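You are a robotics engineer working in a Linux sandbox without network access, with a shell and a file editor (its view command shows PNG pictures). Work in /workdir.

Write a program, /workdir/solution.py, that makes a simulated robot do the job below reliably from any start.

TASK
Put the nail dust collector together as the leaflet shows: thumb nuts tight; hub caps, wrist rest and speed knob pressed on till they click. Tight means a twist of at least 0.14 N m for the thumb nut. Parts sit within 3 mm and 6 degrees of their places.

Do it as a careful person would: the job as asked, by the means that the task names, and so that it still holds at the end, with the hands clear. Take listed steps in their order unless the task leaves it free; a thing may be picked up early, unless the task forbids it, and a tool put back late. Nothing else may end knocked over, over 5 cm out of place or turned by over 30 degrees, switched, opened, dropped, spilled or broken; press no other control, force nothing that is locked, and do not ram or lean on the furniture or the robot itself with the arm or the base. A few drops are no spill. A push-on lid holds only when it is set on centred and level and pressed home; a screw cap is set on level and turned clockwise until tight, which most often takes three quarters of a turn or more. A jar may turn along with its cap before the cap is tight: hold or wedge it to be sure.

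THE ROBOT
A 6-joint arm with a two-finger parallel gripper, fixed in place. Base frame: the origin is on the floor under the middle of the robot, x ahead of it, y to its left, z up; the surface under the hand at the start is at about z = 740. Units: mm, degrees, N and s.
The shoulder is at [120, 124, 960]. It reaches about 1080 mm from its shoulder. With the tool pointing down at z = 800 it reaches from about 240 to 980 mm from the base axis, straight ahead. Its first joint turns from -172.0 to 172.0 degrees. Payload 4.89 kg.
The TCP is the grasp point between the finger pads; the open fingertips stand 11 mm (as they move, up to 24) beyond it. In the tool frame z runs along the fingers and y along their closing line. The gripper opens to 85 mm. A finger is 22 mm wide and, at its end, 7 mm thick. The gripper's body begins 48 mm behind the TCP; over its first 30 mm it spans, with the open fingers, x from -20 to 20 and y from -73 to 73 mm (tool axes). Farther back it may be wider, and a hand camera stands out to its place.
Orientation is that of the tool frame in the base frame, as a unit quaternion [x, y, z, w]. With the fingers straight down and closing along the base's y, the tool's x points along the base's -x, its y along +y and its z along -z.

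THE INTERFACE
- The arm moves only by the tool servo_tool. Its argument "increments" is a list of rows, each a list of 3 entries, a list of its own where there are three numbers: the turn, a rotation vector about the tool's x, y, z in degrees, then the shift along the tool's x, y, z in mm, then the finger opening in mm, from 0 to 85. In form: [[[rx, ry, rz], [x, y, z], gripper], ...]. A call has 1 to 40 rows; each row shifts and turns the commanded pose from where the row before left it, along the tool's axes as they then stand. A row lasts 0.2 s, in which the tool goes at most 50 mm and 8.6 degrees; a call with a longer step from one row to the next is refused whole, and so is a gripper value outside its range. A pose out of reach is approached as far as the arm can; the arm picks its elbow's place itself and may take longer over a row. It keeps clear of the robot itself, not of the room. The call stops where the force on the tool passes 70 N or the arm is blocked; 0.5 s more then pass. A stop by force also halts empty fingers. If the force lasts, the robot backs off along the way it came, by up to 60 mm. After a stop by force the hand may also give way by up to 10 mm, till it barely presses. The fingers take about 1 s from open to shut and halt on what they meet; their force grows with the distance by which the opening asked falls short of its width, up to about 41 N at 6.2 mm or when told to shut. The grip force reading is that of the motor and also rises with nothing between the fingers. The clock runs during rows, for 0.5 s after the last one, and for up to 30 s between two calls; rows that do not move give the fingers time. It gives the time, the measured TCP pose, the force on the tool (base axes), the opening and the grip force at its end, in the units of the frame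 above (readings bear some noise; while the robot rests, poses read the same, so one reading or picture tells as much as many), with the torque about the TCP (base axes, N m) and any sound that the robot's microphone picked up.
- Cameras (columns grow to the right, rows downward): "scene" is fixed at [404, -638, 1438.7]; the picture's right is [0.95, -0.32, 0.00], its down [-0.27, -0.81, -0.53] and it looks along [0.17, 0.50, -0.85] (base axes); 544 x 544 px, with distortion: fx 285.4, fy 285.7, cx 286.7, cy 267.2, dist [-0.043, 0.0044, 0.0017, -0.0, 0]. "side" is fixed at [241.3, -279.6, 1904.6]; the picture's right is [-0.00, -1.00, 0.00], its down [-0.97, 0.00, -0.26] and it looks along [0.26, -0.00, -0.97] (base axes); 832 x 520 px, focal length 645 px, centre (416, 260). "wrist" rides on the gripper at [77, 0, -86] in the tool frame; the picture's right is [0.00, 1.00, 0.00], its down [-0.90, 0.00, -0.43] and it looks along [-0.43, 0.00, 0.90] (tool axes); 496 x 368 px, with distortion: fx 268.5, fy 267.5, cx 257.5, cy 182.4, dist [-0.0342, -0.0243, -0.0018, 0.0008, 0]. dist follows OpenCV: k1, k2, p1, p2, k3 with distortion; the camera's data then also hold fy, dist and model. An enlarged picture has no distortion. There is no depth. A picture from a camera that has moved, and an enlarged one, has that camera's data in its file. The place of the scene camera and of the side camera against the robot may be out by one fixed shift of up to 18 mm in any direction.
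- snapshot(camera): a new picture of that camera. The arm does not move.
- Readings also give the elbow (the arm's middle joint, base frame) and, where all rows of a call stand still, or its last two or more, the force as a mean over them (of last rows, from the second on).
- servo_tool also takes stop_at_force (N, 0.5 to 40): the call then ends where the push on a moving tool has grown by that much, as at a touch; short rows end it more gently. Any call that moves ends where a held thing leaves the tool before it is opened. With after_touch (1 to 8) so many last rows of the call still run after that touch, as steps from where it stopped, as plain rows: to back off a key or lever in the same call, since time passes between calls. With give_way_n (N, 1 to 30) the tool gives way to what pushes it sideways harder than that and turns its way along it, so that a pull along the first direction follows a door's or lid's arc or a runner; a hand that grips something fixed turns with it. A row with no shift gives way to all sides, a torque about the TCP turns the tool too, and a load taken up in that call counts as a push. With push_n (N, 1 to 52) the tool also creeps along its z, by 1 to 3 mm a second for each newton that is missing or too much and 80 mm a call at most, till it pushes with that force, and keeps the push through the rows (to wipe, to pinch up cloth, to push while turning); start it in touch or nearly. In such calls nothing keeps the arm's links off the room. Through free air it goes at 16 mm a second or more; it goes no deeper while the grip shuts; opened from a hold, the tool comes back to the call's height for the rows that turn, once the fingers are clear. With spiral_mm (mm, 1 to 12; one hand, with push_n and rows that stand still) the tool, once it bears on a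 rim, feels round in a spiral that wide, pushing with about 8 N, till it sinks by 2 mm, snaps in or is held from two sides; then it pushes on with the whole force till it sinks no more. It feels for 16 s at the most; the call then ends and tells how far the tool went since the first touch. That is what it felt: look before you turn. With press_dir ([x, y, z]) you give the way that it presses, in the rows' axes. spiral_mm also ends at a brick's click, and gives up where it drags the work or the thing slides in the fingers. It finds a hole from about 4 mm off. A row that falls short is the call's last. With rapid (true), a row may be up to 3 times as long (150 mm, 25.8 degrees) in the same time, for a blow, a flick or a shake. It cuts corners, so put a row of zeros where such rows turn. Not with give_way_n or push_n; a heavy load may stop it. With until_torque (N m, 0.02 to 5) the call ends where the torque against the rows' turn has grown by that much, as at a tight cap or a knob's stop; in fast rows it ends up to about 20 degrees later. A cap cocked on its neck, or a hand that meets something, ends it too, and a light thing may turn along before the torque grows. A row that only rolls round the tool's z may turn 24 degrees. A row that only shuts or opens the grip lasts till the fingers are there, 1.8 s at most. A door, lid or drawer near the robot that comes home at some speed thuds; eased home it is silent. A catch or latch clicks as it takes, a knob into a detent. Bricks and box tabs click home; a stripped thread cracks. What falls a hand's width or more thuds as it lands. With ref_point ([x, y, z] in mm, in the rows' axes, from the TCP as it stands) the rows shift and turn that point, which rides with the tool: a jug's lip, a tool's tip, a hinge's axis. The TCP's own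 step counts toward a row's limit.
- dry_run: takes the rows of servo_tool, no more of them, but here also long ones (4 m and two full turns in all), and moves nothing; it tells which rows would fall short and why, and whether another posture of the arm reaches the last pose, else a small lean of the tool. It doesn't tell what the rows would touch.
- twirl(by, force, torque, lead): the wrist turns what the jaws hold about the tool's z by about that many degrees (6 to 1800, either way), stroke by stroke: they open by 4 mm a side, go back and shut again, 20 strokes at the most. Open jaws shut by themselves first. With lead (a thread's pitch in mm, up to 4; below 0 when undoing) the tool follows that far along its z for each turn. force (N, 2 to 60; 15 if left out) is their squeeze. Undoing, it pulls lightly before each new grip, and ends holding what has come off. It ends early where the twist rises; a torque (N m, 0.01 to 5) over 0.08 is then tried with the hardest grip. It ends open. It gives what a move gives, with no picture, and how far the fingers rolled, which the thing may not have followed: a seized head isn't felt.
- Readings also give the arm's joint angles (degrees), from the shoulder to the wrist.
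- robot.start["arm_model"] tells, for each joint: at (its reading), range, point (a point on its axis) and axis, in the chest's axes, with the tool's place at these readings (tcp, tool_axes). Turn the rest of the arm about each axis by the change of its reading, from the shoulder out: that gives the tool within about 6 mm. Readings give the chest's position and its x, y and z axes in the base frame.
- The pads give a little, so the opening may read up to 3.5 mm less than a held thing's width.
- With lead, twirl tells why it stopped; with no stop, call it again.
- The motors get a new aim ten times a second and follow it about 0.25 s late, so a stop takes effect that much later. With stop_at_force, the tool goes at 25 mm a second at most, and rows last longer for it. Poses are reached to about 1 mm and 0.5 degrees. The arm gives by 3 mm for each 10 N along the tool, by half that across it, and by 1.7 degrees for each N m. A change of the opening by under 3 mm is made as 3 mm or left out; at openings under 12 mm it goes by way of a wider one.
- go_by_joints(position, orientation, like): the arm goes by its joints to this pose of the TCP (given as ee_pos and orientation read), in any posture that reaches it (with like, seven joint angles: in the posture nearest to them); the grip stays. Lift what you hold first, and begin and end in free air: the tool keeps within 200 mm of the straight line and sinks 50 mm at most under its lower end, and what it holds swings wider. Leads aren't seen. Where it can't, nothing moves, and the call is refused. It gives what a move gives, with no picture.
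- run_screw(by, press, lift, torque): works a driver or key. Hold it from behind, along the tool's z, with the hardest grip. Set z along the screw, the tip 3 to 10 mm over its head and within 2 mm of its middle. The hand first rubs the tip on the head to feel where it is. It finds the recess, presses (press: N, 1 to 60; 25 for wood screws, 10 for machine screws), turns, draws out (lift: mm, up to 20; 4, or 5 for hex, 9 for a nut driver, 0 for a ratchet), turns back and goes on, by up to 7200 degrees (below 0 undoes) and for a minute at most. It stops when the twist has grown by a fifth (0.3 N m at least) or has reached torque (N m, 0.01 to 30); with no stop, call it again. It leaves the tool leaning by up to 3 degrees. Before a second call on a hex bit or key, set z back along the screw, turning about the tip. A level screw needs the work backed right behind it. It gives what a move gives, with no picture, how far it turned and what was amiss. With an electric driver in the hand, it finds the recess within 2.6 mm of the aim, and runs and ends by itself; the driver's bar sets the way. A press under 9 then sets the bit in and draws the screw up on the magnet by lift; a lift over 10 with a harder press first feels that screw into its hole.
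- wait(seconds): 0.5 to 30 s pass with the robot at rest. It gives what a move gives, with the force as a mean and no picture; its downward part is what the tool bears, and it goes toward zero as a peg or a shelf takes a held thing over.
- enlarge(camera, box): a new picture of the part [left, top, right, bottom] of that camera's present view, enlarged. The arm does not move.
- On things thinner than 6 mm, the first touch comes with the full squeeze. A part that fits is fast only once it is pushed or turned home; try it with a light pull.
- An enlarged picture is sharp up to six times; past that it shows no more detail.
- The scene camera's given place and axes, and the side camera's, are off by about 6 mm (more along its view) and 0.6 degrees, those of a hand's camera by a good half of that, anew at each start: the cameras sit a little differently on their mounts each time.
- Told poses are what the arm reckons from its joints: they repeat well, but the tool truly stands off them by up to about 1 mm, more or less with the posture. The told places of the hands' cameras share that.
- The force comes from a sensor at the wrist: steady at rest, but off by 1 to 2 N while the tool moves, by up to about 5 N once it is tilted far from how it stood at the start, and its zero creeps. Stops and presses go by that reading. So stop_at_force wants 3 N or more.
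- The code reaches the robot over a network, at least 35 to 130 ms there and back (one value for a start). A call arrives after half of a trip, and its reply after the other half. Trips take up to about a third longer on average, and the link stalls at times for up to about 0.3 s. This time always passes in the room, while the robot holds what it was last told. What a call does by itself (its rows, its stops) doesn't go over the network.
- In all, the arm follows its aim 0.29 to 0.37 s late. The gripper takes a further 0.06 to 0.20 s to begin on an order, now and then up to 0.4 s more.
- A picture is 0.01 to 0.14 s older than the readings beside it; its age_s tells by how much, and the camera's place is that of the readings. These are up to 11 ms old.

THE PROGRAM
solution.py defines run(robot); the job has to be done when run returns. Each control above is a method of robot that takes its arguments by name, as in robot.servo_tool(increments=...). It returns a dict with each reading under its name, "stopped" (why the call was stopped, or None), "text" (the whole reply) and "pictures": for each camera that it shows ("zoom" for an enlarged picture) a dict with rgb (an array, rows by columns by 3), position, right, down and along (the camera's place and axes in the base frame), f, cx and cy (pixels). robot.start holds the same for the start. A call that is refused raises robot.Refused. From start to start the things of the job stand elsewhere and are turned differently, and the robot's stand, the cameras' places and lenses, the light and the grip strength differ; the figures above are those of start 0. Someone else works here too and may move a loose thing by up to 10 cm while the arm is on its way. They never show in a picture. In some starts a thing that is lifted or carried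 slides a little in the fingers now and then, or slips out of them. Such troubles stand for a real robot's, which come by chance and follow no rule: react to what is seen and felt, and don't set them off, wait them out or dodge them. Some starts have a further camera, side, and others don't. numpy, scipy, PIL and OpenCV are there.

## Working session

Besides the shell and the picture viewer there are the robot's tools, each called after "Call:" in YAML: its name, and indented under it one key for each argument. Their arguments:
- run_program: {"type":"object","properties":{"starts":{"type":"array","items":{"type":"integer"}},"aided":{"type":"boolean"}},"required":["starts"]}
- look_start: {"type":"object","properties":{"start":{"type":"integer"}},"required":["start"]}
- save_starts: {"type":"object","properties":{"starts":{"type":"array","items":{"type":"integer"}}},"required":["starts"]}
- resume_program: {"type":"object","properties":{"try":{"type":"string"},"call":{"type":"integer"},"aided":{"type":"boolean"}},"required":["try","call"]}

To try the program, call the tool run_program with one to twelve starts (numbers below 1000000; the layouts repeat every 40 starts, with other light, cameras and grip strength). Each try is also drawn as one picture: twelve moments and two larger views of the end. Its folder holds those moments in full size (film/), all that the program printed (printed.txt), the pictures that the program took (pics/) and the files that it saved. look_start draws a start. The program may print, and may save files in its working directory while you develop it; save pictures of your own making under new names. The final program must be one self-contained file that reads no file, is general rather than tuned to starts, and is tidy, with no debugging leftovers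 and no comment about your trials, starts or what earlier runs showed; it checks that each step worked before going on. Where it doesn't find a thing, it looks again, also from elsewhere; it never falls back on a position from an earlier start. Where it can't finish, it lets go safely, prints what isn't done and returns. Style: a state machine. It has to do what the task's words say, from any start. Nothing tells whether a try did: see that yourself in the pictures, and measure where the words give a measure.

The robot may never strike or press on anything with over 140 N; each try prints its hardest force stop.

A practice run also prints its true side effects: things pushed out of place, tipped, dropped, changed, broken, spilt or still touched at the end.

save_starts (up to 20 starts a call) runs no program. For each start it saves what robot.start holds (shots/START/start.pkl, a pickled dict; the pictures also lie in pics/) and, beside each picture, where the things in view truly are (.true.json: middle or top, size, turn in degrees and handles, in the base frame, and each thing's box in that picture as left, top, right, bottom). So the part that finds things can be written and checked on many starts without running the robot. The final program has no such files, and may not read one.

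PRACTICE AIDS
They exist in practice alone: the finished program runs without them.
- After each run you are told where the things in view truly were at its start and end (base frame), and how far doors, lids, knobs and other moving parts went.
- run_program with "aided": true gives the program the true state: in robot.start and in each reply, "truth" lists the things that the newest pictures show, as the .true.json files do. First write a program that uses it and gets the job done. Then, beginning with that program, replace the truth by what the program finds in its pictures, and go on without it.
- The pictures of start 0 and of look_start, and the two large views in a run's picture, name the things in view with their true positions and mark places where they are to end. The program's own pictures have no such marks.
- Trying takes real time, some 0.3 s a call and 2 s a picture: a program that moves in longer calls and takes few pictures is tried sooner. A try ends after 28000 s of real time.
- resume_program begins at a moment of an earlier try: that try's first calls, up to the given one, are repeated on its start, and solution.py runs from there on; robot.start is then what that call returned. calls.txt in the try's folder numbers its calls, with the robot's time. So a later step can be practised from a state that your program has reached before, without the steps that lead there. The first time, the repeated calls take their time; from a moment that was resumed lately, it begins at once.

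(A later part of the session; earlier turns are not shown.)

```bash
cd /workdir && ls -la . src dev tmp runs && cat src/a_geometry.py src/b_parts.py
```

```text
.:
total 44
drwxr-xr-x  9 agent agent 4096 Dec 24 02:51 .
drwxr-xr-x 22 root  root  4096 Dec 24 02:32 ..
drwxr-xr-x  2 agent agent 4096 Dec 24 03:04 dev
drwxr-xr-x  2 agent agent 4096 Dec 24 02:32 pics
drwxr-xr-x  7 agent agent 4096 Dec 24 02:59 runs
drwxr-xr-x 42 agent agent 4096 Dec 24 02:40 shots
-rw-r--r--  1 agent agent 4616 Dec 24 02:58 solution.py
drwxr-xr-x  2 agent agent 4096 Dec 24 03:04 src
drwxr-xr-x  3 agent agent 4096 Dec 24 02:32 start0
drwxr-xr-x  2 agent agent 4096 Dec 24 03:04 tmp

dev:
total 52
drwxr-xr-x 2 agent agent 4096 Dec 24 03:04 .
drwxr-xr-x 9 agent agent 4096 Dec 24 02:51 ..
-rw-r--r-- 1 agent agent 5471 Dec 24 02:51 eng0.py
-rw-r--r-- 1 agent agent 1156 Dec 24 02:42 exp1.py
-rw-r--r-- 1 agent agent 1811 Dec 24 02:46 exp2.py
-rw-r--r-- 1 agent agent 1740 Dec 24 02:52 exp3.py
-rw-r--r-- 1 agent agent 2202 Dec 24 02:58 exp4.py
-rw-r--r-- 1 agent agent 2414 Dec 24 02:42 explib.py
-rw-r--r-- 1 agent agent  487 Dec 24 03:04 harness.py
-rw-r--r-- 1 agent agent 3745 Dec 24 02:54 meas.py
-rw-r--r-- 1 agent agent  669 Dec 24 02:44 mont.py
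-rw-r--r-- 1 agent agent  230 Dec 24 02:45 truth.py

runs:
total 28
drwxr-xr-x 7 agent agent 4096 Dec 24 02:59 .
drwxr-xr-x 9 agent agent 4096 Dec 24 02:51 ..
drwxr-xr-x 4 agent agent 4096 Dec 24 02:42 003_start2
drwxr-xr-x 4 agent agent 4096 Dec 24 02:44 004_start2
drwxr-xr-x 4 agent agent 4096 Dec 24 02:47 005_start4
drwxr-xr-x 4 agent agent 4096 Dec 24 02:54 006_start7
drwxr-xr-x 4 agent agent 4096 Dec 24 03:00 007_start12

src:
total 44
drwxr-xr-x 2 agent agent  4096 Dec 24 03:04 .
drwxr-xr-x 9 agent agent  4096 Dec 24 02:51 ..
-rw-r--r-- 1 agent agent  4234 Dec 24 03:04 a_geometry.py
-rw-r--r-- 1 agent agent  4262 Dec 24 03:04 b_parts.py
-rw-r--r-- 1 agent agent 12248 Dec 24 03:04 c_vision.py
-rw-r--r-- 1 agent agent  7458 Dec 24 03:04 e_arm.py

tmp:
total 18960
drwxr-xr-x 2 agent agent    4096 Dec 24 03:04 .
drwxr-xr-x 9 agent agent    4096 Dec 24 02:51 ..
-rw-r--r-- 1 agent agent  604262 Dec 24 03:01 a.png
-rw-r--r-- 1 agent agent 2133427 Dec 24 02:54 b.png
-rw-r--r-- 1 agent agent 2486751 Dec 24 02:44 c.png
-rw-r--r-- 1 agent agent     268 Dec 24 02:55 c6.pkl
-rw-r--r-- 1 agent agent     617 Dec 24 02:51 f1.py
-rw-r--r-- 1 agent agent     800 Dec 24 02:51 f2.py
-rw-r--r-- 1 agent agent    3057 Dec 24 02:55 f3.py
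-rw-r--r-- 1 agent agent    2069 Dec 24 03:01 f4.py
-rw-r--r-- 1 agent agent 3636852 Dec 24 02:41 m0.png
-rw-r--r-- 1 agent agent 3484798 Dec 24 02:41 m1.png
-rw-r--r-- 1 agent agent 3582502 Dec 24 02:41 m2.png
-rw-r--r-- 1 agent agent 3436430 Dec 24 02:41 m3.png
-rw-r--r-- 1 agent agent     960 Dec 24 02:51 p5.pkl
-rw-r--r-- 1 agent agent    1787 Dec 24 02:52 p5b.pkl
-rw-r--r-- 1 agent agent    1385 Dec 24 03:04 t1.py
"""Puts the nail dust collector together as its leaflet shows.

Every part is known as a set of convex solids. The hand camera finds the parts by colour and then fits
their outlines; the same solids keep the arm clear of things. A state machine (class Job) takes the
parts one by one through locate, pick, carry, insert, fasten and check.
Units: mm, degrees, N. Poses are 4 x 4 matrices in the base frame.
"""
import itertools
import math
from dataclasses import dataclass

import cv2
import numpy as np
from numpy.linalg import inv, norm
from scipy.spatial import ConvexHull
from scipy.spatial.transform import Rotation

TABLE_Z = 740.0
UP = np.array([0.0, 0.0, 1.0])


# ---------------------------------------------------------------- geometry

def shift(x=0.0, y=0.0, z=0.0):
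    pose = np.eye(4)
    pose[:3, 3] = x, y, z
    return pose


def turn(x=0.0, y=0.0, z=0.0):
    """A turn by this rotation vector."""
    pose = np.eye(4)
    pose[:3, :3] = cv2.Rodrigues(np.radians([float(x), float(y), float(z)]))[0]
    return pose


def flat(x, y, z, yaw=0.0):
    return shift(x, y, z) @ turn(z=yaw)


def nudge(step):
    """The pose for six numbers: a shift, then a rotation vector."""
    return shift(*step[:3]) @ turn(*step[3:])


def steps_of(pose):
    return np.r_[pose[:3, 3], Rotation.from_matrix(pose[:3, :3]).as_rotvec(degrees=True)]


def apply(pose, points):
    return np.asarray(points, float) @ pose[:3, :3].T + pose[:3, 3]


def unit(vectors):
    return vectors / np.maximum(norm(vectors, axis=-1, keepdims=True), 1e-9)


def wrap(angle, period=360.0):
    return (angle + period / 2) % period - period / 2


def yaw_of(pose):
    return math.degrees(math.atan2(pose[1, 0], pose[0, 0]))


def tilt_of(pose):
    return math.degrees(math.acos(np.clip(pose[2, 2], -1, 1)))


def heading(angle):
    return np.array([math.cos(math.radians(angle)), math.sin(math.radians(angle)), 0.0])


def hand_down(position, yaw, lean=0.0):
    """A tool pose with the fingers down and the camera looking toward yaw; lean swings the fingers that way."""
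    return flat(*position, yaw) @ turn(y=180.0 - lean)


class Solid:
    """A convex piece of a thing. Only pieces that are 'sharp' lend their outline to a fit."""

    def __init__(self, points, colour, sharp=True):
        self.points = np.asarray(points, float)
        self.planes = np.unique(ConvexHull(self.points).equations.round(5), axis=0)
        self.low, self.high = self.points.min(0), self.points.max(0)
        self.colour, self.sharp = colour, sharp

    def skin(self, spacing):
        """Points along all edges of the piece, at most this far apart."""
        pairs = {tuple(sorted(pair)) for face in ConvexHull(self.points).simplices
                 for pair in itertools.combinations(face, 2)}
        points = np.vstack([np.linspace(*self.points[[a, b]], 2 + int(norm(self.points[a] - self.points[b]) / spacing))
                            for a, b in pairs])
        return points[np.unique((points / (0.6 * spacing)).round(), axis=0, return_index=True)[1]]


def box(xs, ys, zs, colour, sharp=True):
    return Solid(list(itertools.product(xs, ys, zs)), colour, sharp)


def lathe(rings, colour, at=(0, 0), sharp=True):
    """A round piece from its (radius, height) rings."""
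    return Solid([radius * heading(angle) + (*at, z) for radius, z in rings for angle in range(0, 360, 12)],
                 colour, sharp)


def cushion(half_x, half_y, zs, fillet, colour):
    arc = (0, 22.5, 45, 67.5, 90)
    corner = [(half_x - fillet, half_y - fillet, (zs[1] - zs[0]) / 2 - fillet)
              + fillet * (math.cos(math.radians(up)) * heading(around) + math.sin(math.radians(up)) * UP)
              for up in arc for around in arc]
    points = np.vstack([np.array(corner) * signs for signs in itertools.product((1, -1), repeat=3)])
    return Solid(points + UP * sum(zs) / 2, colour)


def walls(half_x, half_y, thickness, zs, colour, at=(0, 0)):
    (x, y), inner_x, inner_y = at, half_x - thickness, half_y - thickness
    return ([box((x + s * inner_x, x + s * half_x), (y - half_y, y + half_y), zs, colour) for s in (1, -1)]
            + [box((x - half_x, x + half_x), (y + s * inner_y, y + s * half_y), zs, colour) for s in (1, -1)])


# ---------------------------------------------------------------- the parts

class Kind:
    """A sort of thing. Its frame has its origin under its middle, on the face that it stands on.

    period: the turn after which it looks the same (0 for round things).
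    grips: (width, direction of closing in its frame or None for any, height of the fingertips).
    """

    def __init__(self, name, solids, period, grips=()):
        self.name, self.solids, self.period, self.grips = name, solids, period, grips
        self.low = np.min([solid.low for solid in solids], axis=0)
        self.high = np.max([solid.high for solid in solids], axis=0)
        self.radius = max(norm(solid.points[:, :2], axis=1).max() for solid in solids)
        self.height = self.high[2]
        self.skin = np.vstack([solid.skin(4.0 if self.radius < 45 else 8.0) for solid in solids])


@dataclass(eq=False)
class Thing:
    kind: Kind
    pose: np.ndarray

    @property
    def place(self):
        return self.pose[:3, 3]

    def distance(self, points):
        """How far each point is from the thing (a lower bound)."""
        local = apply(inv(self.pose), points)
        result = norm(local - np.clip(local, self.kind.low, self.kind.high), axis=1)
        near = np.flatnonzero(result < 80)
        if len(near):
            local = local[near]
            result[near] = np.min([(local @ s.planes[:, :3].T + s.planes[:, 3]).max(1) for s in self.kind.solids], 0)
        return result


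POCKETS = [(46, 27), (-46, 27)]
STUDS = [(109, 59), (-109, -5), (-109, 59), (109, -5)]


def base_solids():
    solids = [box((-121.5, 121.5), (-86.4, 86.4), (4, 12), "white"),
              box((-121.5, 121.5), (-86.5, -36.1), (12, 33.8), "white"),
              lathe([(2.9, 34), (2.9, 44), (2, 45)], "steel", (88, -61))]
    solids += [lathe([(4.9, 34), (4.9, 45), (4, 46)], "steel", (x, -61)) for x in (-75, 25)]
    solids += [lathe([(2.5, 12), (2.5, 107), (1.5, 108)], "steel", at, sharp=False) for at in STUDS]
    solids += [box((x - 12, x + 12), (y - 2, y + 2), (12, 22), "white", False) for x in (-60, 60) for y in (-26, 80)]
    for at in POCKETS:
        solids += walls(21.3, 21.3, 2.8, (12, 20), "black", at)
    return solids


def rotor_solids():
    def blade(middle, span):
        return Solid([(14.5 + 23.7 * s) * heading(middle + 13 * s + u * (24 - 4.8 * s)) + UP * (5.9 + 3.7 * u + dz)
                      for s in span for u in (-1, -0.5, 0, 0.5, 1) for dz in (-0.5, 0.5)], "teal")

    return ([lathe([(14.9, 0), (14.9, 18)], "teal"), lathe([(3.35, 18), (3.35, 18.05)], "hole")]
            + [blade(k * 360 / 7, span) for k in range(7) for span in ((0, 0.5), (0.5, 1))])


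BASE = Kind("base", base_solids(), 360)
MOTOR = Kind("fan motor", [box((-18, 18), (-18, 18), (0, 6), "black"),
                           lathe([(15, 6), (15, 24)], "steel"),
                           lathe([(5.5, 24), (5.5, 26)], "gold"),
                           lathe([(3, 26), (3, 51), (2, 52)], "steel", sharp=False)], 90, [(30, None, 11)])
ROTOR = Kind("fan rotor", rotor_solids(), 360 / 7, [(30, None, 11.5)])
CAP = Kind("hub cap", [lathe([(9, 0), (9, 10.8), (6.3, 12), (3, 12.8), (0.1, 13)], "red")], 0, [(18, None, 2.5)])
DUCT = Kind("fan duct", walls(95.8, 49.8, 2.2, (0, 83), "white") + [box((-2, 2), (-48, 48), (21, 59.5), "white")],
            180, [(4, 0, 47)])
FILTER = Kind("filter", walls(92, 46, 3.5, (0, 10), "black") + [box((-89, 89), (-43, 43), (1, 8), "paper", False),
                                                                box((-3, 3), (-44, 44), (3, 21.5), "black")],
              180, [(6, 0, 11.5)])
GRILLE = Kind("grille", [box((-119, 119), (-52, 52), (0, 3), "copper"), box((-5, 5), (-25, 25), (3, 16), "copper")],
              180, [(10, 0, 4.5), (50, 90, 4.5)])
NUT = Kind("thumb nut", [lathe([(9.8, 3.5), (9.8, 13)], "black"), lathe([(6.5, 0), (6.5, 3.5)], "black"),
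                         lathe([(3, 13), (3, 13.05)], "hole")], 0, [(20, None, 3)])
KNOB = Kind("speed knob", [lathe([(12.7, 0), (12.7, 14.5), (11, 15.5), (0.1, 16)], "gold")], 0, [(26, None, 3)])
REST = Kind("wrist rest", [box((-74.7, 74.7), (-20.8, 20.8), (0, 15), "black"),
                           cushion(75.9, 22.4, (15, 54), 8.2, "plum")], 180, [(45, 90, 40)])
```

```bash
cd /workdir && cat src/c_vision.py
```

```text
# ---------------------------------------------------------------- seeing: outlines

COLOURS = {"table": (105, 125, 140), "white": (175, 173, 160), "black": (34, 34, 33), "hole": (6, 8, 8),
           "steel": (125, 125, 120), "teal": (25, 105, 100), "red": (150, 38, 28), "gold": (130, 100, 35),
           "plum": (85, 42, 60), "copper": (130, 92, 72), "paper": (100, 92, 62), "hand": (25, 25, 25)}
CAMERA = shift(76.5, 0, -86.4) @ turn(y=-25.5) @ turn(z=90)


def tones(rgb):
    """Colours on a scale on which a change of hue counts for more than shade does."""
    logs = np.log(np.asarray(rgb, np.float32) + 12)
    return logs - 0.55 * logs.mean(-1, keepdims=True)


class View:
    """A picture of the hand camera. mount corrects the told place of the camera; hand is what hides part of it."""

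    def __init__(self, picture, mount, hand):
        self.rgb, self.mount, self.hand = picture["rgb"], mount, hand
        self.tones = tones(cv2.GaussianBlur(self.rgb.astype(np.float32), (0, 0), 0.7))
        self.size = np.array(self.rgb.shape[1::-1])
        self.focus = np.array([picture["f"], picture.get("fy", picture["f"])])
        self.centre = np.array([picture["cx"], picture["cy"]]) - 0.5
        self.warp = picture.get("dist")
        self.told = shift(*picture["position"])
        self.told[:3, :3] = Rotation.from_matrix(
            np.column_stack([picture["right"], picture["down"], picture["along"]])).as_matrix()

    @property
    def pose(self):
        return self.told @ self.mount

    def project(self, points):
        local = apply(inv(self.pose), points)
        x, y = (local[:, :2] / np.maximum(local[:, 2:], 1.0)).T
        if self.warp is not None:
            k1, k2, p1, p2, k3 = self.warp
            r2 = np.minimum(x * x + y * y, 1.6)
            radial = 1 + r2 * (k1 + r2 * (k2 + r2 * k3))
            x, y = (x * radial + 2 * p1 * x * y + p2 * (r2 + 2 * x * x),
                    y * radial + 2 * p2 * x * y + p1 * (r2 + 2 * y * y))
        return np.column_stack([x, y]) * self.focus + self.centre

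    def shows(self, pixels):
        return ((pixels > 3) & (pixels < self.size - 4)).all(1)


def cast(things, eye, points):
    """What the rays from the eye through the points meet first: how far beyond the point (mm), and its colour."""
    rays, depth = unit(points - eye), norm(points - eye, axis=1)
    first = (TABLE_Z - 1 - eye[2]) / np.minimum(rays[:, 2], -1e-6)
    colour = np.full(len(points), "table", object)
    for thing in things:
        origin, local = apply(inv(thing.pose), eye), rays @ thing.pose[:3, :3]
        for solid in thing.kind.solids:
            middle = (solid.low + solid.high) / 2 - origin
            near = np.flatnonzero(middle @ middle - (local @ middle) ** 2 < norm(solid.high - solid.low) ** 2 / 4)
            if len(near):
                slope = local[near] @ solid.planes[:, :3].T
                at = -(solid.planes[:, :3] @ origin + solid.planes[:, 3]) / np.where(slope == 0, 1e-9, slope)
                enter, leave = np.where(slope < 0, at, -1e9).max(1), np.where(slope >= 0, at, 1e9).min(1)
                hit = (0 < enter) & (enter < leave) & (enter < first[near])
                first[near[hit]], colour[near[hit]] = enter[hit], solid.colour
    return first - depth, colour


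class Outline:
    """The edges of a thing that should show in a view, and how strongly the picture has an edge near each.

    reach (mm) is how far to either side is searched.
    """

    def __init__(self, view, thing, others, reach):
        self.view = view
        eye = view.pose[:3, 3]
        points, along, outward, own = self._silhouettes(thing)
        pixel = norm(points - eye, axis=1, keepdims=True) / view.focus[0]
        scene = [thing, view.hand, *others]
        beyond, inner = cast(scene, eye, points - 1.2 * pixel * outward)
        outer = cast(scene, eye, points + 1.5 * pixel * outward)[1]
        keep = (view.shows(view.project(points)) & (inner == own) & (outer != own) & (outer != "hand")
                & (cast(scene, eye, points)[0] > -0.8))
        self.points, self.pixel = points[keep], pixel[keep, 0]
        self.count = len(self.points)
        if self.count:
            contrast = tones([COLOURS[c] for c in outer[keep]]) - tones([COLOURS[c] for c in own[keep]])
            self._probe(along[keep], outward[keep], unit(contrast), max(2.5, reach / np.median(self.pixel)))

    def _silhouettes(self, thing):
        eye, found = self.view.pose[:3, 3], [(np.zeros((0, 3)),) * 3 + (np.zeros(0, object),)]
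        for solid in thing.kind.solids:
            corners = apply(thing.pose, solid.points)
            local = apply(inv(self.view.pose), corners)
            if not solid.sharp or local[:, 2].min() < 5:
                continue
            pixels = (local[:, :2] / local[:, 2:] * self.view.focus).astype(np.float32)
            start = cv2.convexHull(pixels, returnPoints=False)[:, 0]
            end = np.roll(start, -1)
            lengths = norm(pixels[end] - pixels[start], axis=1)
            run = np.r_[0, np.cumsum(lengths)]
            at = np.linspace(0, run[-1], int(np.clip(run[-1] / 5, 10, 500)), endpoint=False) + 0.01
            side = np.searchsorted(run, at) - 1
            chord = corners[end[side]] - corners[start[side]]
            points = corners[start[side]] + chord * ((at - run[side]) / lengths[side])[:, None]
            outward = unit(np.cross(chord, points - eye))
            outward *= np.sign(((points - corners.mean(0)) * outward).sum(1))[:, None]
            found.append((points, unit(chord), outward, np.full(len(points), solid.colour, object)))
        return [np.concatenate(column) for column in zip(*found)]

    def _probe(self, along, outward, contrast, reach):
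        view = self.view
        pixels = view.project(self.points)
        tangent = unit(view.project(self.points + 0.1 * along) - pixels)
        normal = tangent[:, ::-1] * (1, -1)
        normal *= np.sign(((view.project(self.points + 0.1 * outward) - pixels) * normal).sum(1))[:, None]
        self.gradient = np.column_stack([((view.project(self.points + 0.1 * axis) - pixels) * normal).sum(1) / 0.1
                                         for axis in np.eye(3)])
        offsets = np.arange(-2 * math.ceil(reach) - 2, 2 * math.ceil(reach) + 3) / 2
        profile = 0
        for aside in (-1.2, 0, 1.2):
            grid = ((pixels + aside * tangent)[:, None] + offsets[:, None] * normal[:, None]).astype(np.float32)
            profile += cv2.remap(view.tones, grid[..., 0], grid[..., 1], cv2.INTER_LINEAR,
                                 borderMode=cv2.BORDER_REPLICATE) / 3
        self.offsets = offsets[1:-1]
        self.strength = ((profile[:, 2:] - profile[:, :-2]) * contrast[:, None]).sum(2)

    def jacobian(self, frame):
        """Pixels of edge travel for each mm and degree that the thing moves in this frame."""
        lever = np.cross(self.points - frame[:3, 3], self.gradient)
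        return np.hstack([self.gradient @ frame[:3, :3], np.radians(lever @ frame[:3, :3])])

    def edges(self):
        """For each point: how far off the picture's edge is (pixels), and whether there is one."""
        left, middle, right = self.strength[:, :-2], self.strength[:, 1:-1], self.strength[:, 2:]
        peaks = np.where((middle >= left) & (middle >= right), middle, 0)
        best = np.argmax(peaks * np.exp(-0.8 * (self.offsets[1:-1] / self.offsets[-1]) ** 2), axis=1)
        a, b, c, peak = (values[np.arange(self.count), best] for values in (left, middle, right, peaks))
        between = np.clip(0.5 * (a - c) / np.minimum(a - 2 * b + c, -1e-6), -0.5, 0.5)
        return self.offsets[best + 1] + 0.5 * between, peak > 0.025

    def support(self, travel, slack):
        """The edge strength met by each column of edge travels, allowing for some pixels of slack."""
        width = 2 * int(2 * slack) + 1
        strength = np.tanh(cv2.dilate(self.strength.astype(np.float32), np.ones((1, width))) / 0.1)
        strength = np.pad(cv2.blur(np.maximum(strength, 0), (width, 1)), ((0, 0), (1, 1)))
        column = np.clip(((travel - self.offsets[0]) * 2 + 1.5).astype(int), 0, strength.shape[1] - 1)
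        return np.take_along_axis(strength, column, axis=1).sum(0)

    def matched(self):
        offset, found = self.edges()
        return (found & (abs(offset) < 0.9 + 0.2 / self.pixel)).sum()

    def equations(self, jacobian, step, slack):
        """Robust normal equations for a step; points along one edge share their errors, so they weigh little."""
        offset, found = self.edges()
        noise = np.hypot(0.4, 0.12 / self.pixel)
        miss = (offset - jacobian @ step) / np.maximum(1.5 * noise, slack / self.pixel)
        weighted = jacobian.T * (found / (1 + miss ** 2) ** 2 / noise ** 2 * min(1, 40 / self.count))
        return weighted @ jacobian, weighted @ offset


def search_step(outlines, frame, spread):
    """The step within the spread that lays the outlines on the most edges, by narrowing random search."""
    random = np.random.default_rng(0)
    jacobians = [outline.jacobian(frame) for outline in outlines]
    travel = np.median(np.concatenate([norm(jacobian * spread, axis=1) for jacobian in jacobians]))
    steps = random.uniform(-1, 1, (3000, 6)) * spread
    for share in (0.14, 0.06, 0.025):
        score = sum(o.support(j @ steps.T, share * travel) for o, j in zip(outlines, jacobians))
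        score *= 1 - 0.04 * ((steps / np.maximum(spread, 1e-6)) ** 2).sum(1)
        best = steps[np.argsort(-score)[:20]]
        steps = np.repeat(best, 60, axis=0) + random.normal(0, 0.6 * share, (1200, 6)) * spread
    return best[0]


def fit(views, thing, others, spread, frame=None):
    """Lays the thing's outline on the pictures.

    spread: how far it may be off, along and about the axes of the frame (its own, if none is given).
    Returns the fitted thing, and the share of its outline that was found.
    """
    spread = np.asarray(spread, float)
    frame = thing.pose if frame is None else frame
    offset = inv(frame) @ thing.pose
    prior = np.diag(1 / np.maximum(spread, 1e-3) ** 2)
    wide = spread[:3].max() + np.radians(spread[3:].max()) * thing.kind.radius
    total = np.zeros(6)
    for reach in (wide, 1.5, 0.8, 0.6) if wide > 1.5 else (wide, 0.8, 0.6):
        thing = Thing(thing.kind, frame @ nudge(total) @ offset)
        outlines = [o for o in (Outline(view, thing, others, reach) for view in views) if o.count]
        count = sum(outline.count for outline in outlines)
        if count < 12:
            return thing, 0.0
        moved = frame @ shift(*total[:3])
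        if reach > 1.5:
            total = search_step(outlines, moved, spread)
            continue
        step, jacobians = np.zeros(6), [outline.jacobian(moved) for outline in outlines]
        for slack in (reach / 2, reach / 4, 0):
            sums = [o.equations(j, step, slack) for o, j in zip(outlines, jacobians)]
            step = np.linalg.solve(prior + sum(s[0] for s in sums), sum(s[1] for s in sums) - prior @ total)
        total = total + step
    return Thing(thing.kind, frame @ nudge(total) @ offset), sum(outline.matched() for outline in outlines) / count


def calibrate(views, thing, others):
    """Fits the camera's mount and the thing's pose to views of the thing from all sides."""
    prior = np.diag(1 / np.array([4, 4, 4, 0.6, 0.6, 0.6, 20, 20, 0.5, 1e-3, 1e-3, 20]) ** 2)
    pose, total = thing.pose, np.zeros(12)
    for reach in (8, 6, 4, 2.5, 1.5, 0.8, 0.6):
        outlines = [o for o in (Outline(view, thing, others, reach) for view in views) if o.count]
        jacobians = [np.hstack([-o.jacobian(o.view.pose), o.jacobian(thing.pose)]) for o in outlines]
        step = np.zeros(12)
        for slack in (reach, reach / 2, reach / 4):
            sums = [o.equations(j, step, slack) for o, j in zip(outlines, jacobians)]
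            step = np.linalg.solve(prior + sum(s[0] for s in sums), sum(s[1] for s in sums) - prior @ total)
        total += step
        thing = Thing(thing.kind, pose @ nudge(total[6:]))
        for view in views:
            view.mount = nudge(total[:6])
    return nudge(total[:6]), thing, sum(o.matched() for o in outlines) / max(1, sum(o.count for o in outlines))
```

```bash
cd /workdir && cat src/e_arm.py dev/harness.py dev/truth.py dev/mont.py tmp/t1.py
```

```text
# ---------------------------------------------------------------- the arm

def tip_length(gap):
    """How far the fingertips stand beyond the TCP; they swing on links as they close."""
    return math.sqrt(57.5 ** 2 - (gap / 2 - 5.5) ** 2) - 33


_hands = {}


def hand_kind(gap):
    """The gripper at this opening, in the tool frame."""
    gap = round(gap)
    if gap not in _hands:
        tip, inner = tip_length(gap), gap / 2
        solids = [box((-20, 20), (-38, 38), (-90, -48), "hand")]
        for s in (1, -1):
            linkage = [(inner + 1, tip - 38), (inner + 14, tip - 35), (inner + 31, tip - 50),
                       (57 + gap / 5, -62), (57 + gap / 5, -80), (5, -80), (5, -65)]
            solids += [box((-11, 11), (s * inner, s * (inner + 7.5)), (tip - 38, tip), "hand"),
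                       box((-7.5, 7.5), (s * (inner + 7), s * (inner + 14)), (tip - 38, tip - 8), "hand"),
                       Solid([(x, s * y, z) for x in (-19, 19) for y, z in linkage], "hand")]
        _hands[gap] = Kind("hand", solids, 360)
    return _hands[gap]


HAND_BALLS = np.array([(0, 0, -90, 42), (0, 0, -125, 42), (0, 0, -160, 42), (0, 0, -200, 44),
                       (82, 0, -98, 27), (55, 0, -112, 16), (-42, 0, -108, 28)], float)


class Kinematics:
    """The arm's posture for a tool pose, with the elbow up."""

    def __init__(self, model, chest):
        points, axes = np.array(model["point"]), np.array(model["axis"])
        across = axes[1]
        self.root = points[0] + chest
        self.upper, self.fore = (norm(np.cross(points[i + 1] - points[i], across)) for i in (2, 3))
        self.side = (points[6] - points[0]) @ across
        self.link = abs((points[6] - points[5]) @ axes[5])
        self.hand = (model["tcp"] - points[5]) @ axes[6]
        self.limits = np.array(model["range"])[[0, 1, 3, 4, 5, 6]] + [(3, -3), (3, -3), (8, -8), (3, -3), (3, -3), (4, -4)]

    def polar(self, position):
        x, y = position[:2] - self.root[:2]
        return math.hypot(x, y), math.degrees(math.atan2(y, x))

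    def solve(self, pose):
        """The joint angles, and balls (x, y, z, radius) that cover forearm and wrist; None if out of reach."""
        fingers = pose[:3, 2]
        wrist = pose[:3, 3] - self.hand * fingers
        radius, bearing = self.polar(wrist)
        if radius < 1.6 * self.side:
            return None
        swing = bearing - math.degrees(math.asin(self.side / radius))
        ahead, across = heading(swing), heading(swing + 90)
        link = unit(np.cross(fingers, across))
        bend = wrist - self.link * link - self.side * across
        out, up = (bend - self.root) @ ahead, (bend - self.root)[2]
        cosine = (out * out + up * up - self.upper ** 2 - self.fore ** 2) / (2 * self.upper * self.fore)
        if abs(cosine) > 1:
            return None
        elbow = math.acos(cosine)
        lift = math.atan2(out, up) - math.atan2(self.fore * math.sin(elbow), self.upper + self.fore * cosine)
        roll = math.atan2(fingers @ np.cross(link, -pose[:3, 0]), link @ -pose[:3, 0])
        joints = np.r_[swing, np.degrees([lift, elbow, lift + elbow + math.atan2(link[2], link @ ahead),
                                          math.acos(fingers @ across), roll])]
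        if (joints < self.limits[:, 0]).any() or (joints > self.limits[:, 1]).any():
            return None
        knee = self.root + self.upper * (math.sin(lift) * ahead + math.cos(lift) * UP)
        balls = [(*(bend + share * (knee - bend)), 46) for share in np.linspace(0, 0.8, 9)]
        balls += [(*(bend + aside * across), 50) for aside in (-30, 45, 90, 134, 165)]
        balls += [(*(wrist - back * link), 50) for back in (0, 50)]
        return joints, np.array(balls)


def clearance(pose, gap, balls, things, load=None):
    """The least distance of hand, arm and load (a thing in the tool frame) from the things."""
    points = [apply(pose, hand_kind(gap).skin)]
    if load:
        points.append(apply(pose @ load.pose, load.kind.skin))
    points = np.vstack(points)
    centres = np.vstack([apply(pose, HAND_BALLS[:, :3]), balls[:, :3]])
    radii = np.r_[HAND_BALLS[:, 3], balls[:, 3]]
    least = min(30.0, (centres[:, 2] - radii).min() - TABLE_Z)
    lowest = points[:, 2].min()
    for thing in things:
        least = min(least, (thing.distance(centres) - radii).min())
        if lowest < thing.place[2] + thing.kind.height + 30 and norm(thing.place[:2] - pose[:2, 3]) < thing.kind.radius + 200:
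            least = min(least, thing.distance(points).min())
    return least


class Trouble(Exception):
    """A step didn't work."""


class Arm:
    """Moves the tool and keeps the newest readings."""

    def __init__(self, robot):
        self.robot = robot
        self.kinematics = Kinematics(robot.start["arm_model"], np.array(robot.start["chest position"]))
        self.opening = 85.0
        self.note(robot.start)

    def note(self, reply):
        self.reply = reply
        self.pose = shift(*reply["ee_pos"])
        self.pose[:3, :3] = Rotation.from_quat(reply["orientation"]).as_matrix()
        self.gap = reply["finger_gap"]
        self.force = np.array(reply.get("mean force", reply["contact_force"]))
        return reply

    def still(self, count):
        return [[[0, 0, 0], [0, 0, 0], self.opening]] * count

    def send(self, rows, **options):
        """Runs the rows; returns why they stopped, or None."""
        for first in range(0, len(rows), 40):
            if self.note(self.robot.servo_tool(increments=rows[first:first + 40], **options))["stopped"]:
                return self.reply["stopped"]
        return None

    def rows(self, poses):
        steps = [steps_of(inv(a) @ b) for a, b in zip([self.pose, *poses], poses)]
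        return [[step[3:].tolist(), step[:3].tolist(), self.opening] for step in steps]

    def between(self, start, goal, stride):
        """Poses from start to goal. The tool turns the way round that the last joint allows."""
        ends = []
        for pose in (start, goal):
            axis = np.cross(-UP, pose[:3, 2])
            lean = unit(axis) * math.degrees(math.atan2(norm(axis), -pose[2, 2]))
            yaw = yaw_of(turn(*-lean) @ pose @ turn(y=180))
            radius, bearing = self.kinematics.polar(pose[:3, 3] - self.kinematics.hand * pose[:3, 2])
            swing = bearing - math.degrees(math.asin(min(1, self.kinematics.side / radius)))
            ends.append(np.r_[pose[:3, 3], lean[:2], swing + wrap(yaw - swing)])
        change = ends[1] - ends[0]
        count = max(1, math.ceil(norm(change[:3]) / stride), math.ceil(norm(change[3:]) / 8))
        return [shift(*v[:3]) @ turn(v[3], v[4]) @ turn(z=v[5]) @ turn(y=180)
                for v in np.linspace(*ends, count + 1)[1:]]

    def slide(self, goal, stride=10.0, rest=1, **options):
        """Goes straight to the goal; returns why it stopped short, or None."""
        return self.send(self.rows(self.between(self.pose, goal, stride)) + self.still(rest), **options)

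    def settle(self, goal, within=0.35):
        """Corrects the tool's place until it is this close to the goal sideways."""
        for _ in range(6):
            error = steps_of(inv(self.pose) @ goal)
            if norm(error[:2]) < within and abs(error[2]) < 1 and norm(error[3:]) < 0.35:
                return
            self.slide(goal)

    def set_fingers(self, opening):
        self.opening = float(opening)
        self.send(self.still(1))




# ================= development harness (not part of the final program)
import pickle, base64, zlib, time
NAMES={'dust collector base':'BASE','fan motor':'MOTOR','fan rotor':'ROTOR','fan duct':'DUCT','pleated filter':'FILTER','grille':'GRILLE','hub cap':'CAP','thumb nut':'NUT','wrist rest':'REST','speed knob':'KNOB'}
def truth_things(T):
    return [Thing(globals()[NAMES[t['name']]],flat(t['centre'][0],t['centre'][1],t['foot_top_z'][0],t['yaw'])) for t in T if t['name'] in NAMES]
import json,glob
def truth(s):
    th={}
    for f in glob.glob(f'/workdir/shots/{s}/pics/*.true.json'):
        for t in json.load(open(f))['things']:
            th[(t['name'],tuple(t['centre']))]=t
    return list(th.values())
import cv2,numpy as np
def mont(ims,cols,out,labels=None,scale=1):
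    h=max(i.shape[0] for i in ims); w=max(i.shape[1] for i in ims)
    T=[]
    for k,i in enumerate(ims):
        t=np.zeros((h,w,3),np.uint8); 
        if i.ndim==2: i=np.dstack([i]*3)
        t[:i.shape[0],:i.shape[1]]=i[:,:,::-1]
        if labels: cv2.putText(t,str(labels[k]),(3,14),0,0.5,(0,255,255),1)
        T.append(t)
    while len(T)%cols: T.append(np.zeros((h,w,3),np.uint8))
    M=np.vstack([np.hstack(T[i:i+cols]) for i in range(0,len(T),cols)])
    if scale!=1: M=cv2.resize(M,None,fx=scale,fy=scale,interpolation=cv2.INTER_AREA if scale<1 else cv2.INTER_CUBIC)
    cv2.imwrite(out,M)
import time; t0=time.time()
for f in ['src/a_geometry.py','src/b_parts.py','src/c_vision.py','src/e_arm.py','dev/harness.py']: exec(open(f).read())
print('load',time.time()-t0,[ (k.name,len(k.skin)) for k in (BASE,MOTOR,ROTOR,DUCT,GRILLE,hand_kind(30))])
import sys; sys.path.insert(0,'dev')
d=pickle.load(open('shots/2/start.pkl','rb'))
K=Kinematics(d['arm_model'],np.array(d['chest position'])); print(vars(K))
for p,yaw,lean,j in (([685,-321,990],-14,-25,[-35.1, 46.3, 0.0, 44.5, 67.3, 98.8, -19.5]),([511,-278,935],-14,25,[-53.8, 3.7, 0.0, 128.3, 151.5, 74.3, -37.3]),([604,-409,935],90,25,[-53.5, 38.2, 0.0, 67.3, 84.9, 75.8, -146.2])):
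    print(K.solve(hand_down(p,yaw,lean))[0].round(1),j)
print(CAMERA.round(3))
S=[s for s in pickle.load(open('runs/005_start4/shots.pkl','rb')) if s['name']=='base']
def mk(s):
    v=View(s,np.eye(4),None); v.hand=Thing(hand_kind(85),v.told@inv(CAMERA)); return v
for idx in ([0,3,9,18,30],[0,3,9,18],[0,9,18,30],[3,12,18,33],list(range(0,36,3))):
    V=[mk(S[i]) for i in idx]; t0=time.time()
    m,b,q=calibrate(V,Thing(BASE,flat(602,-258,740,-89)),[]); print(steps_of(m).round(2),b.place.round(2),yaw_of(b.pose),q,time.time()-t0)
for s in S[:12]:
    v=mk(s); v.mount=m; t0=time.time()
    t,q=fit([v],Thing(BASE,flat(600,-255,740,-87)),[],[8,8,0,0,0,5]); print(t.place.round(2),round(yaw_of(t.pose),2),round(q,2),round(time.time()-t0,2))
```

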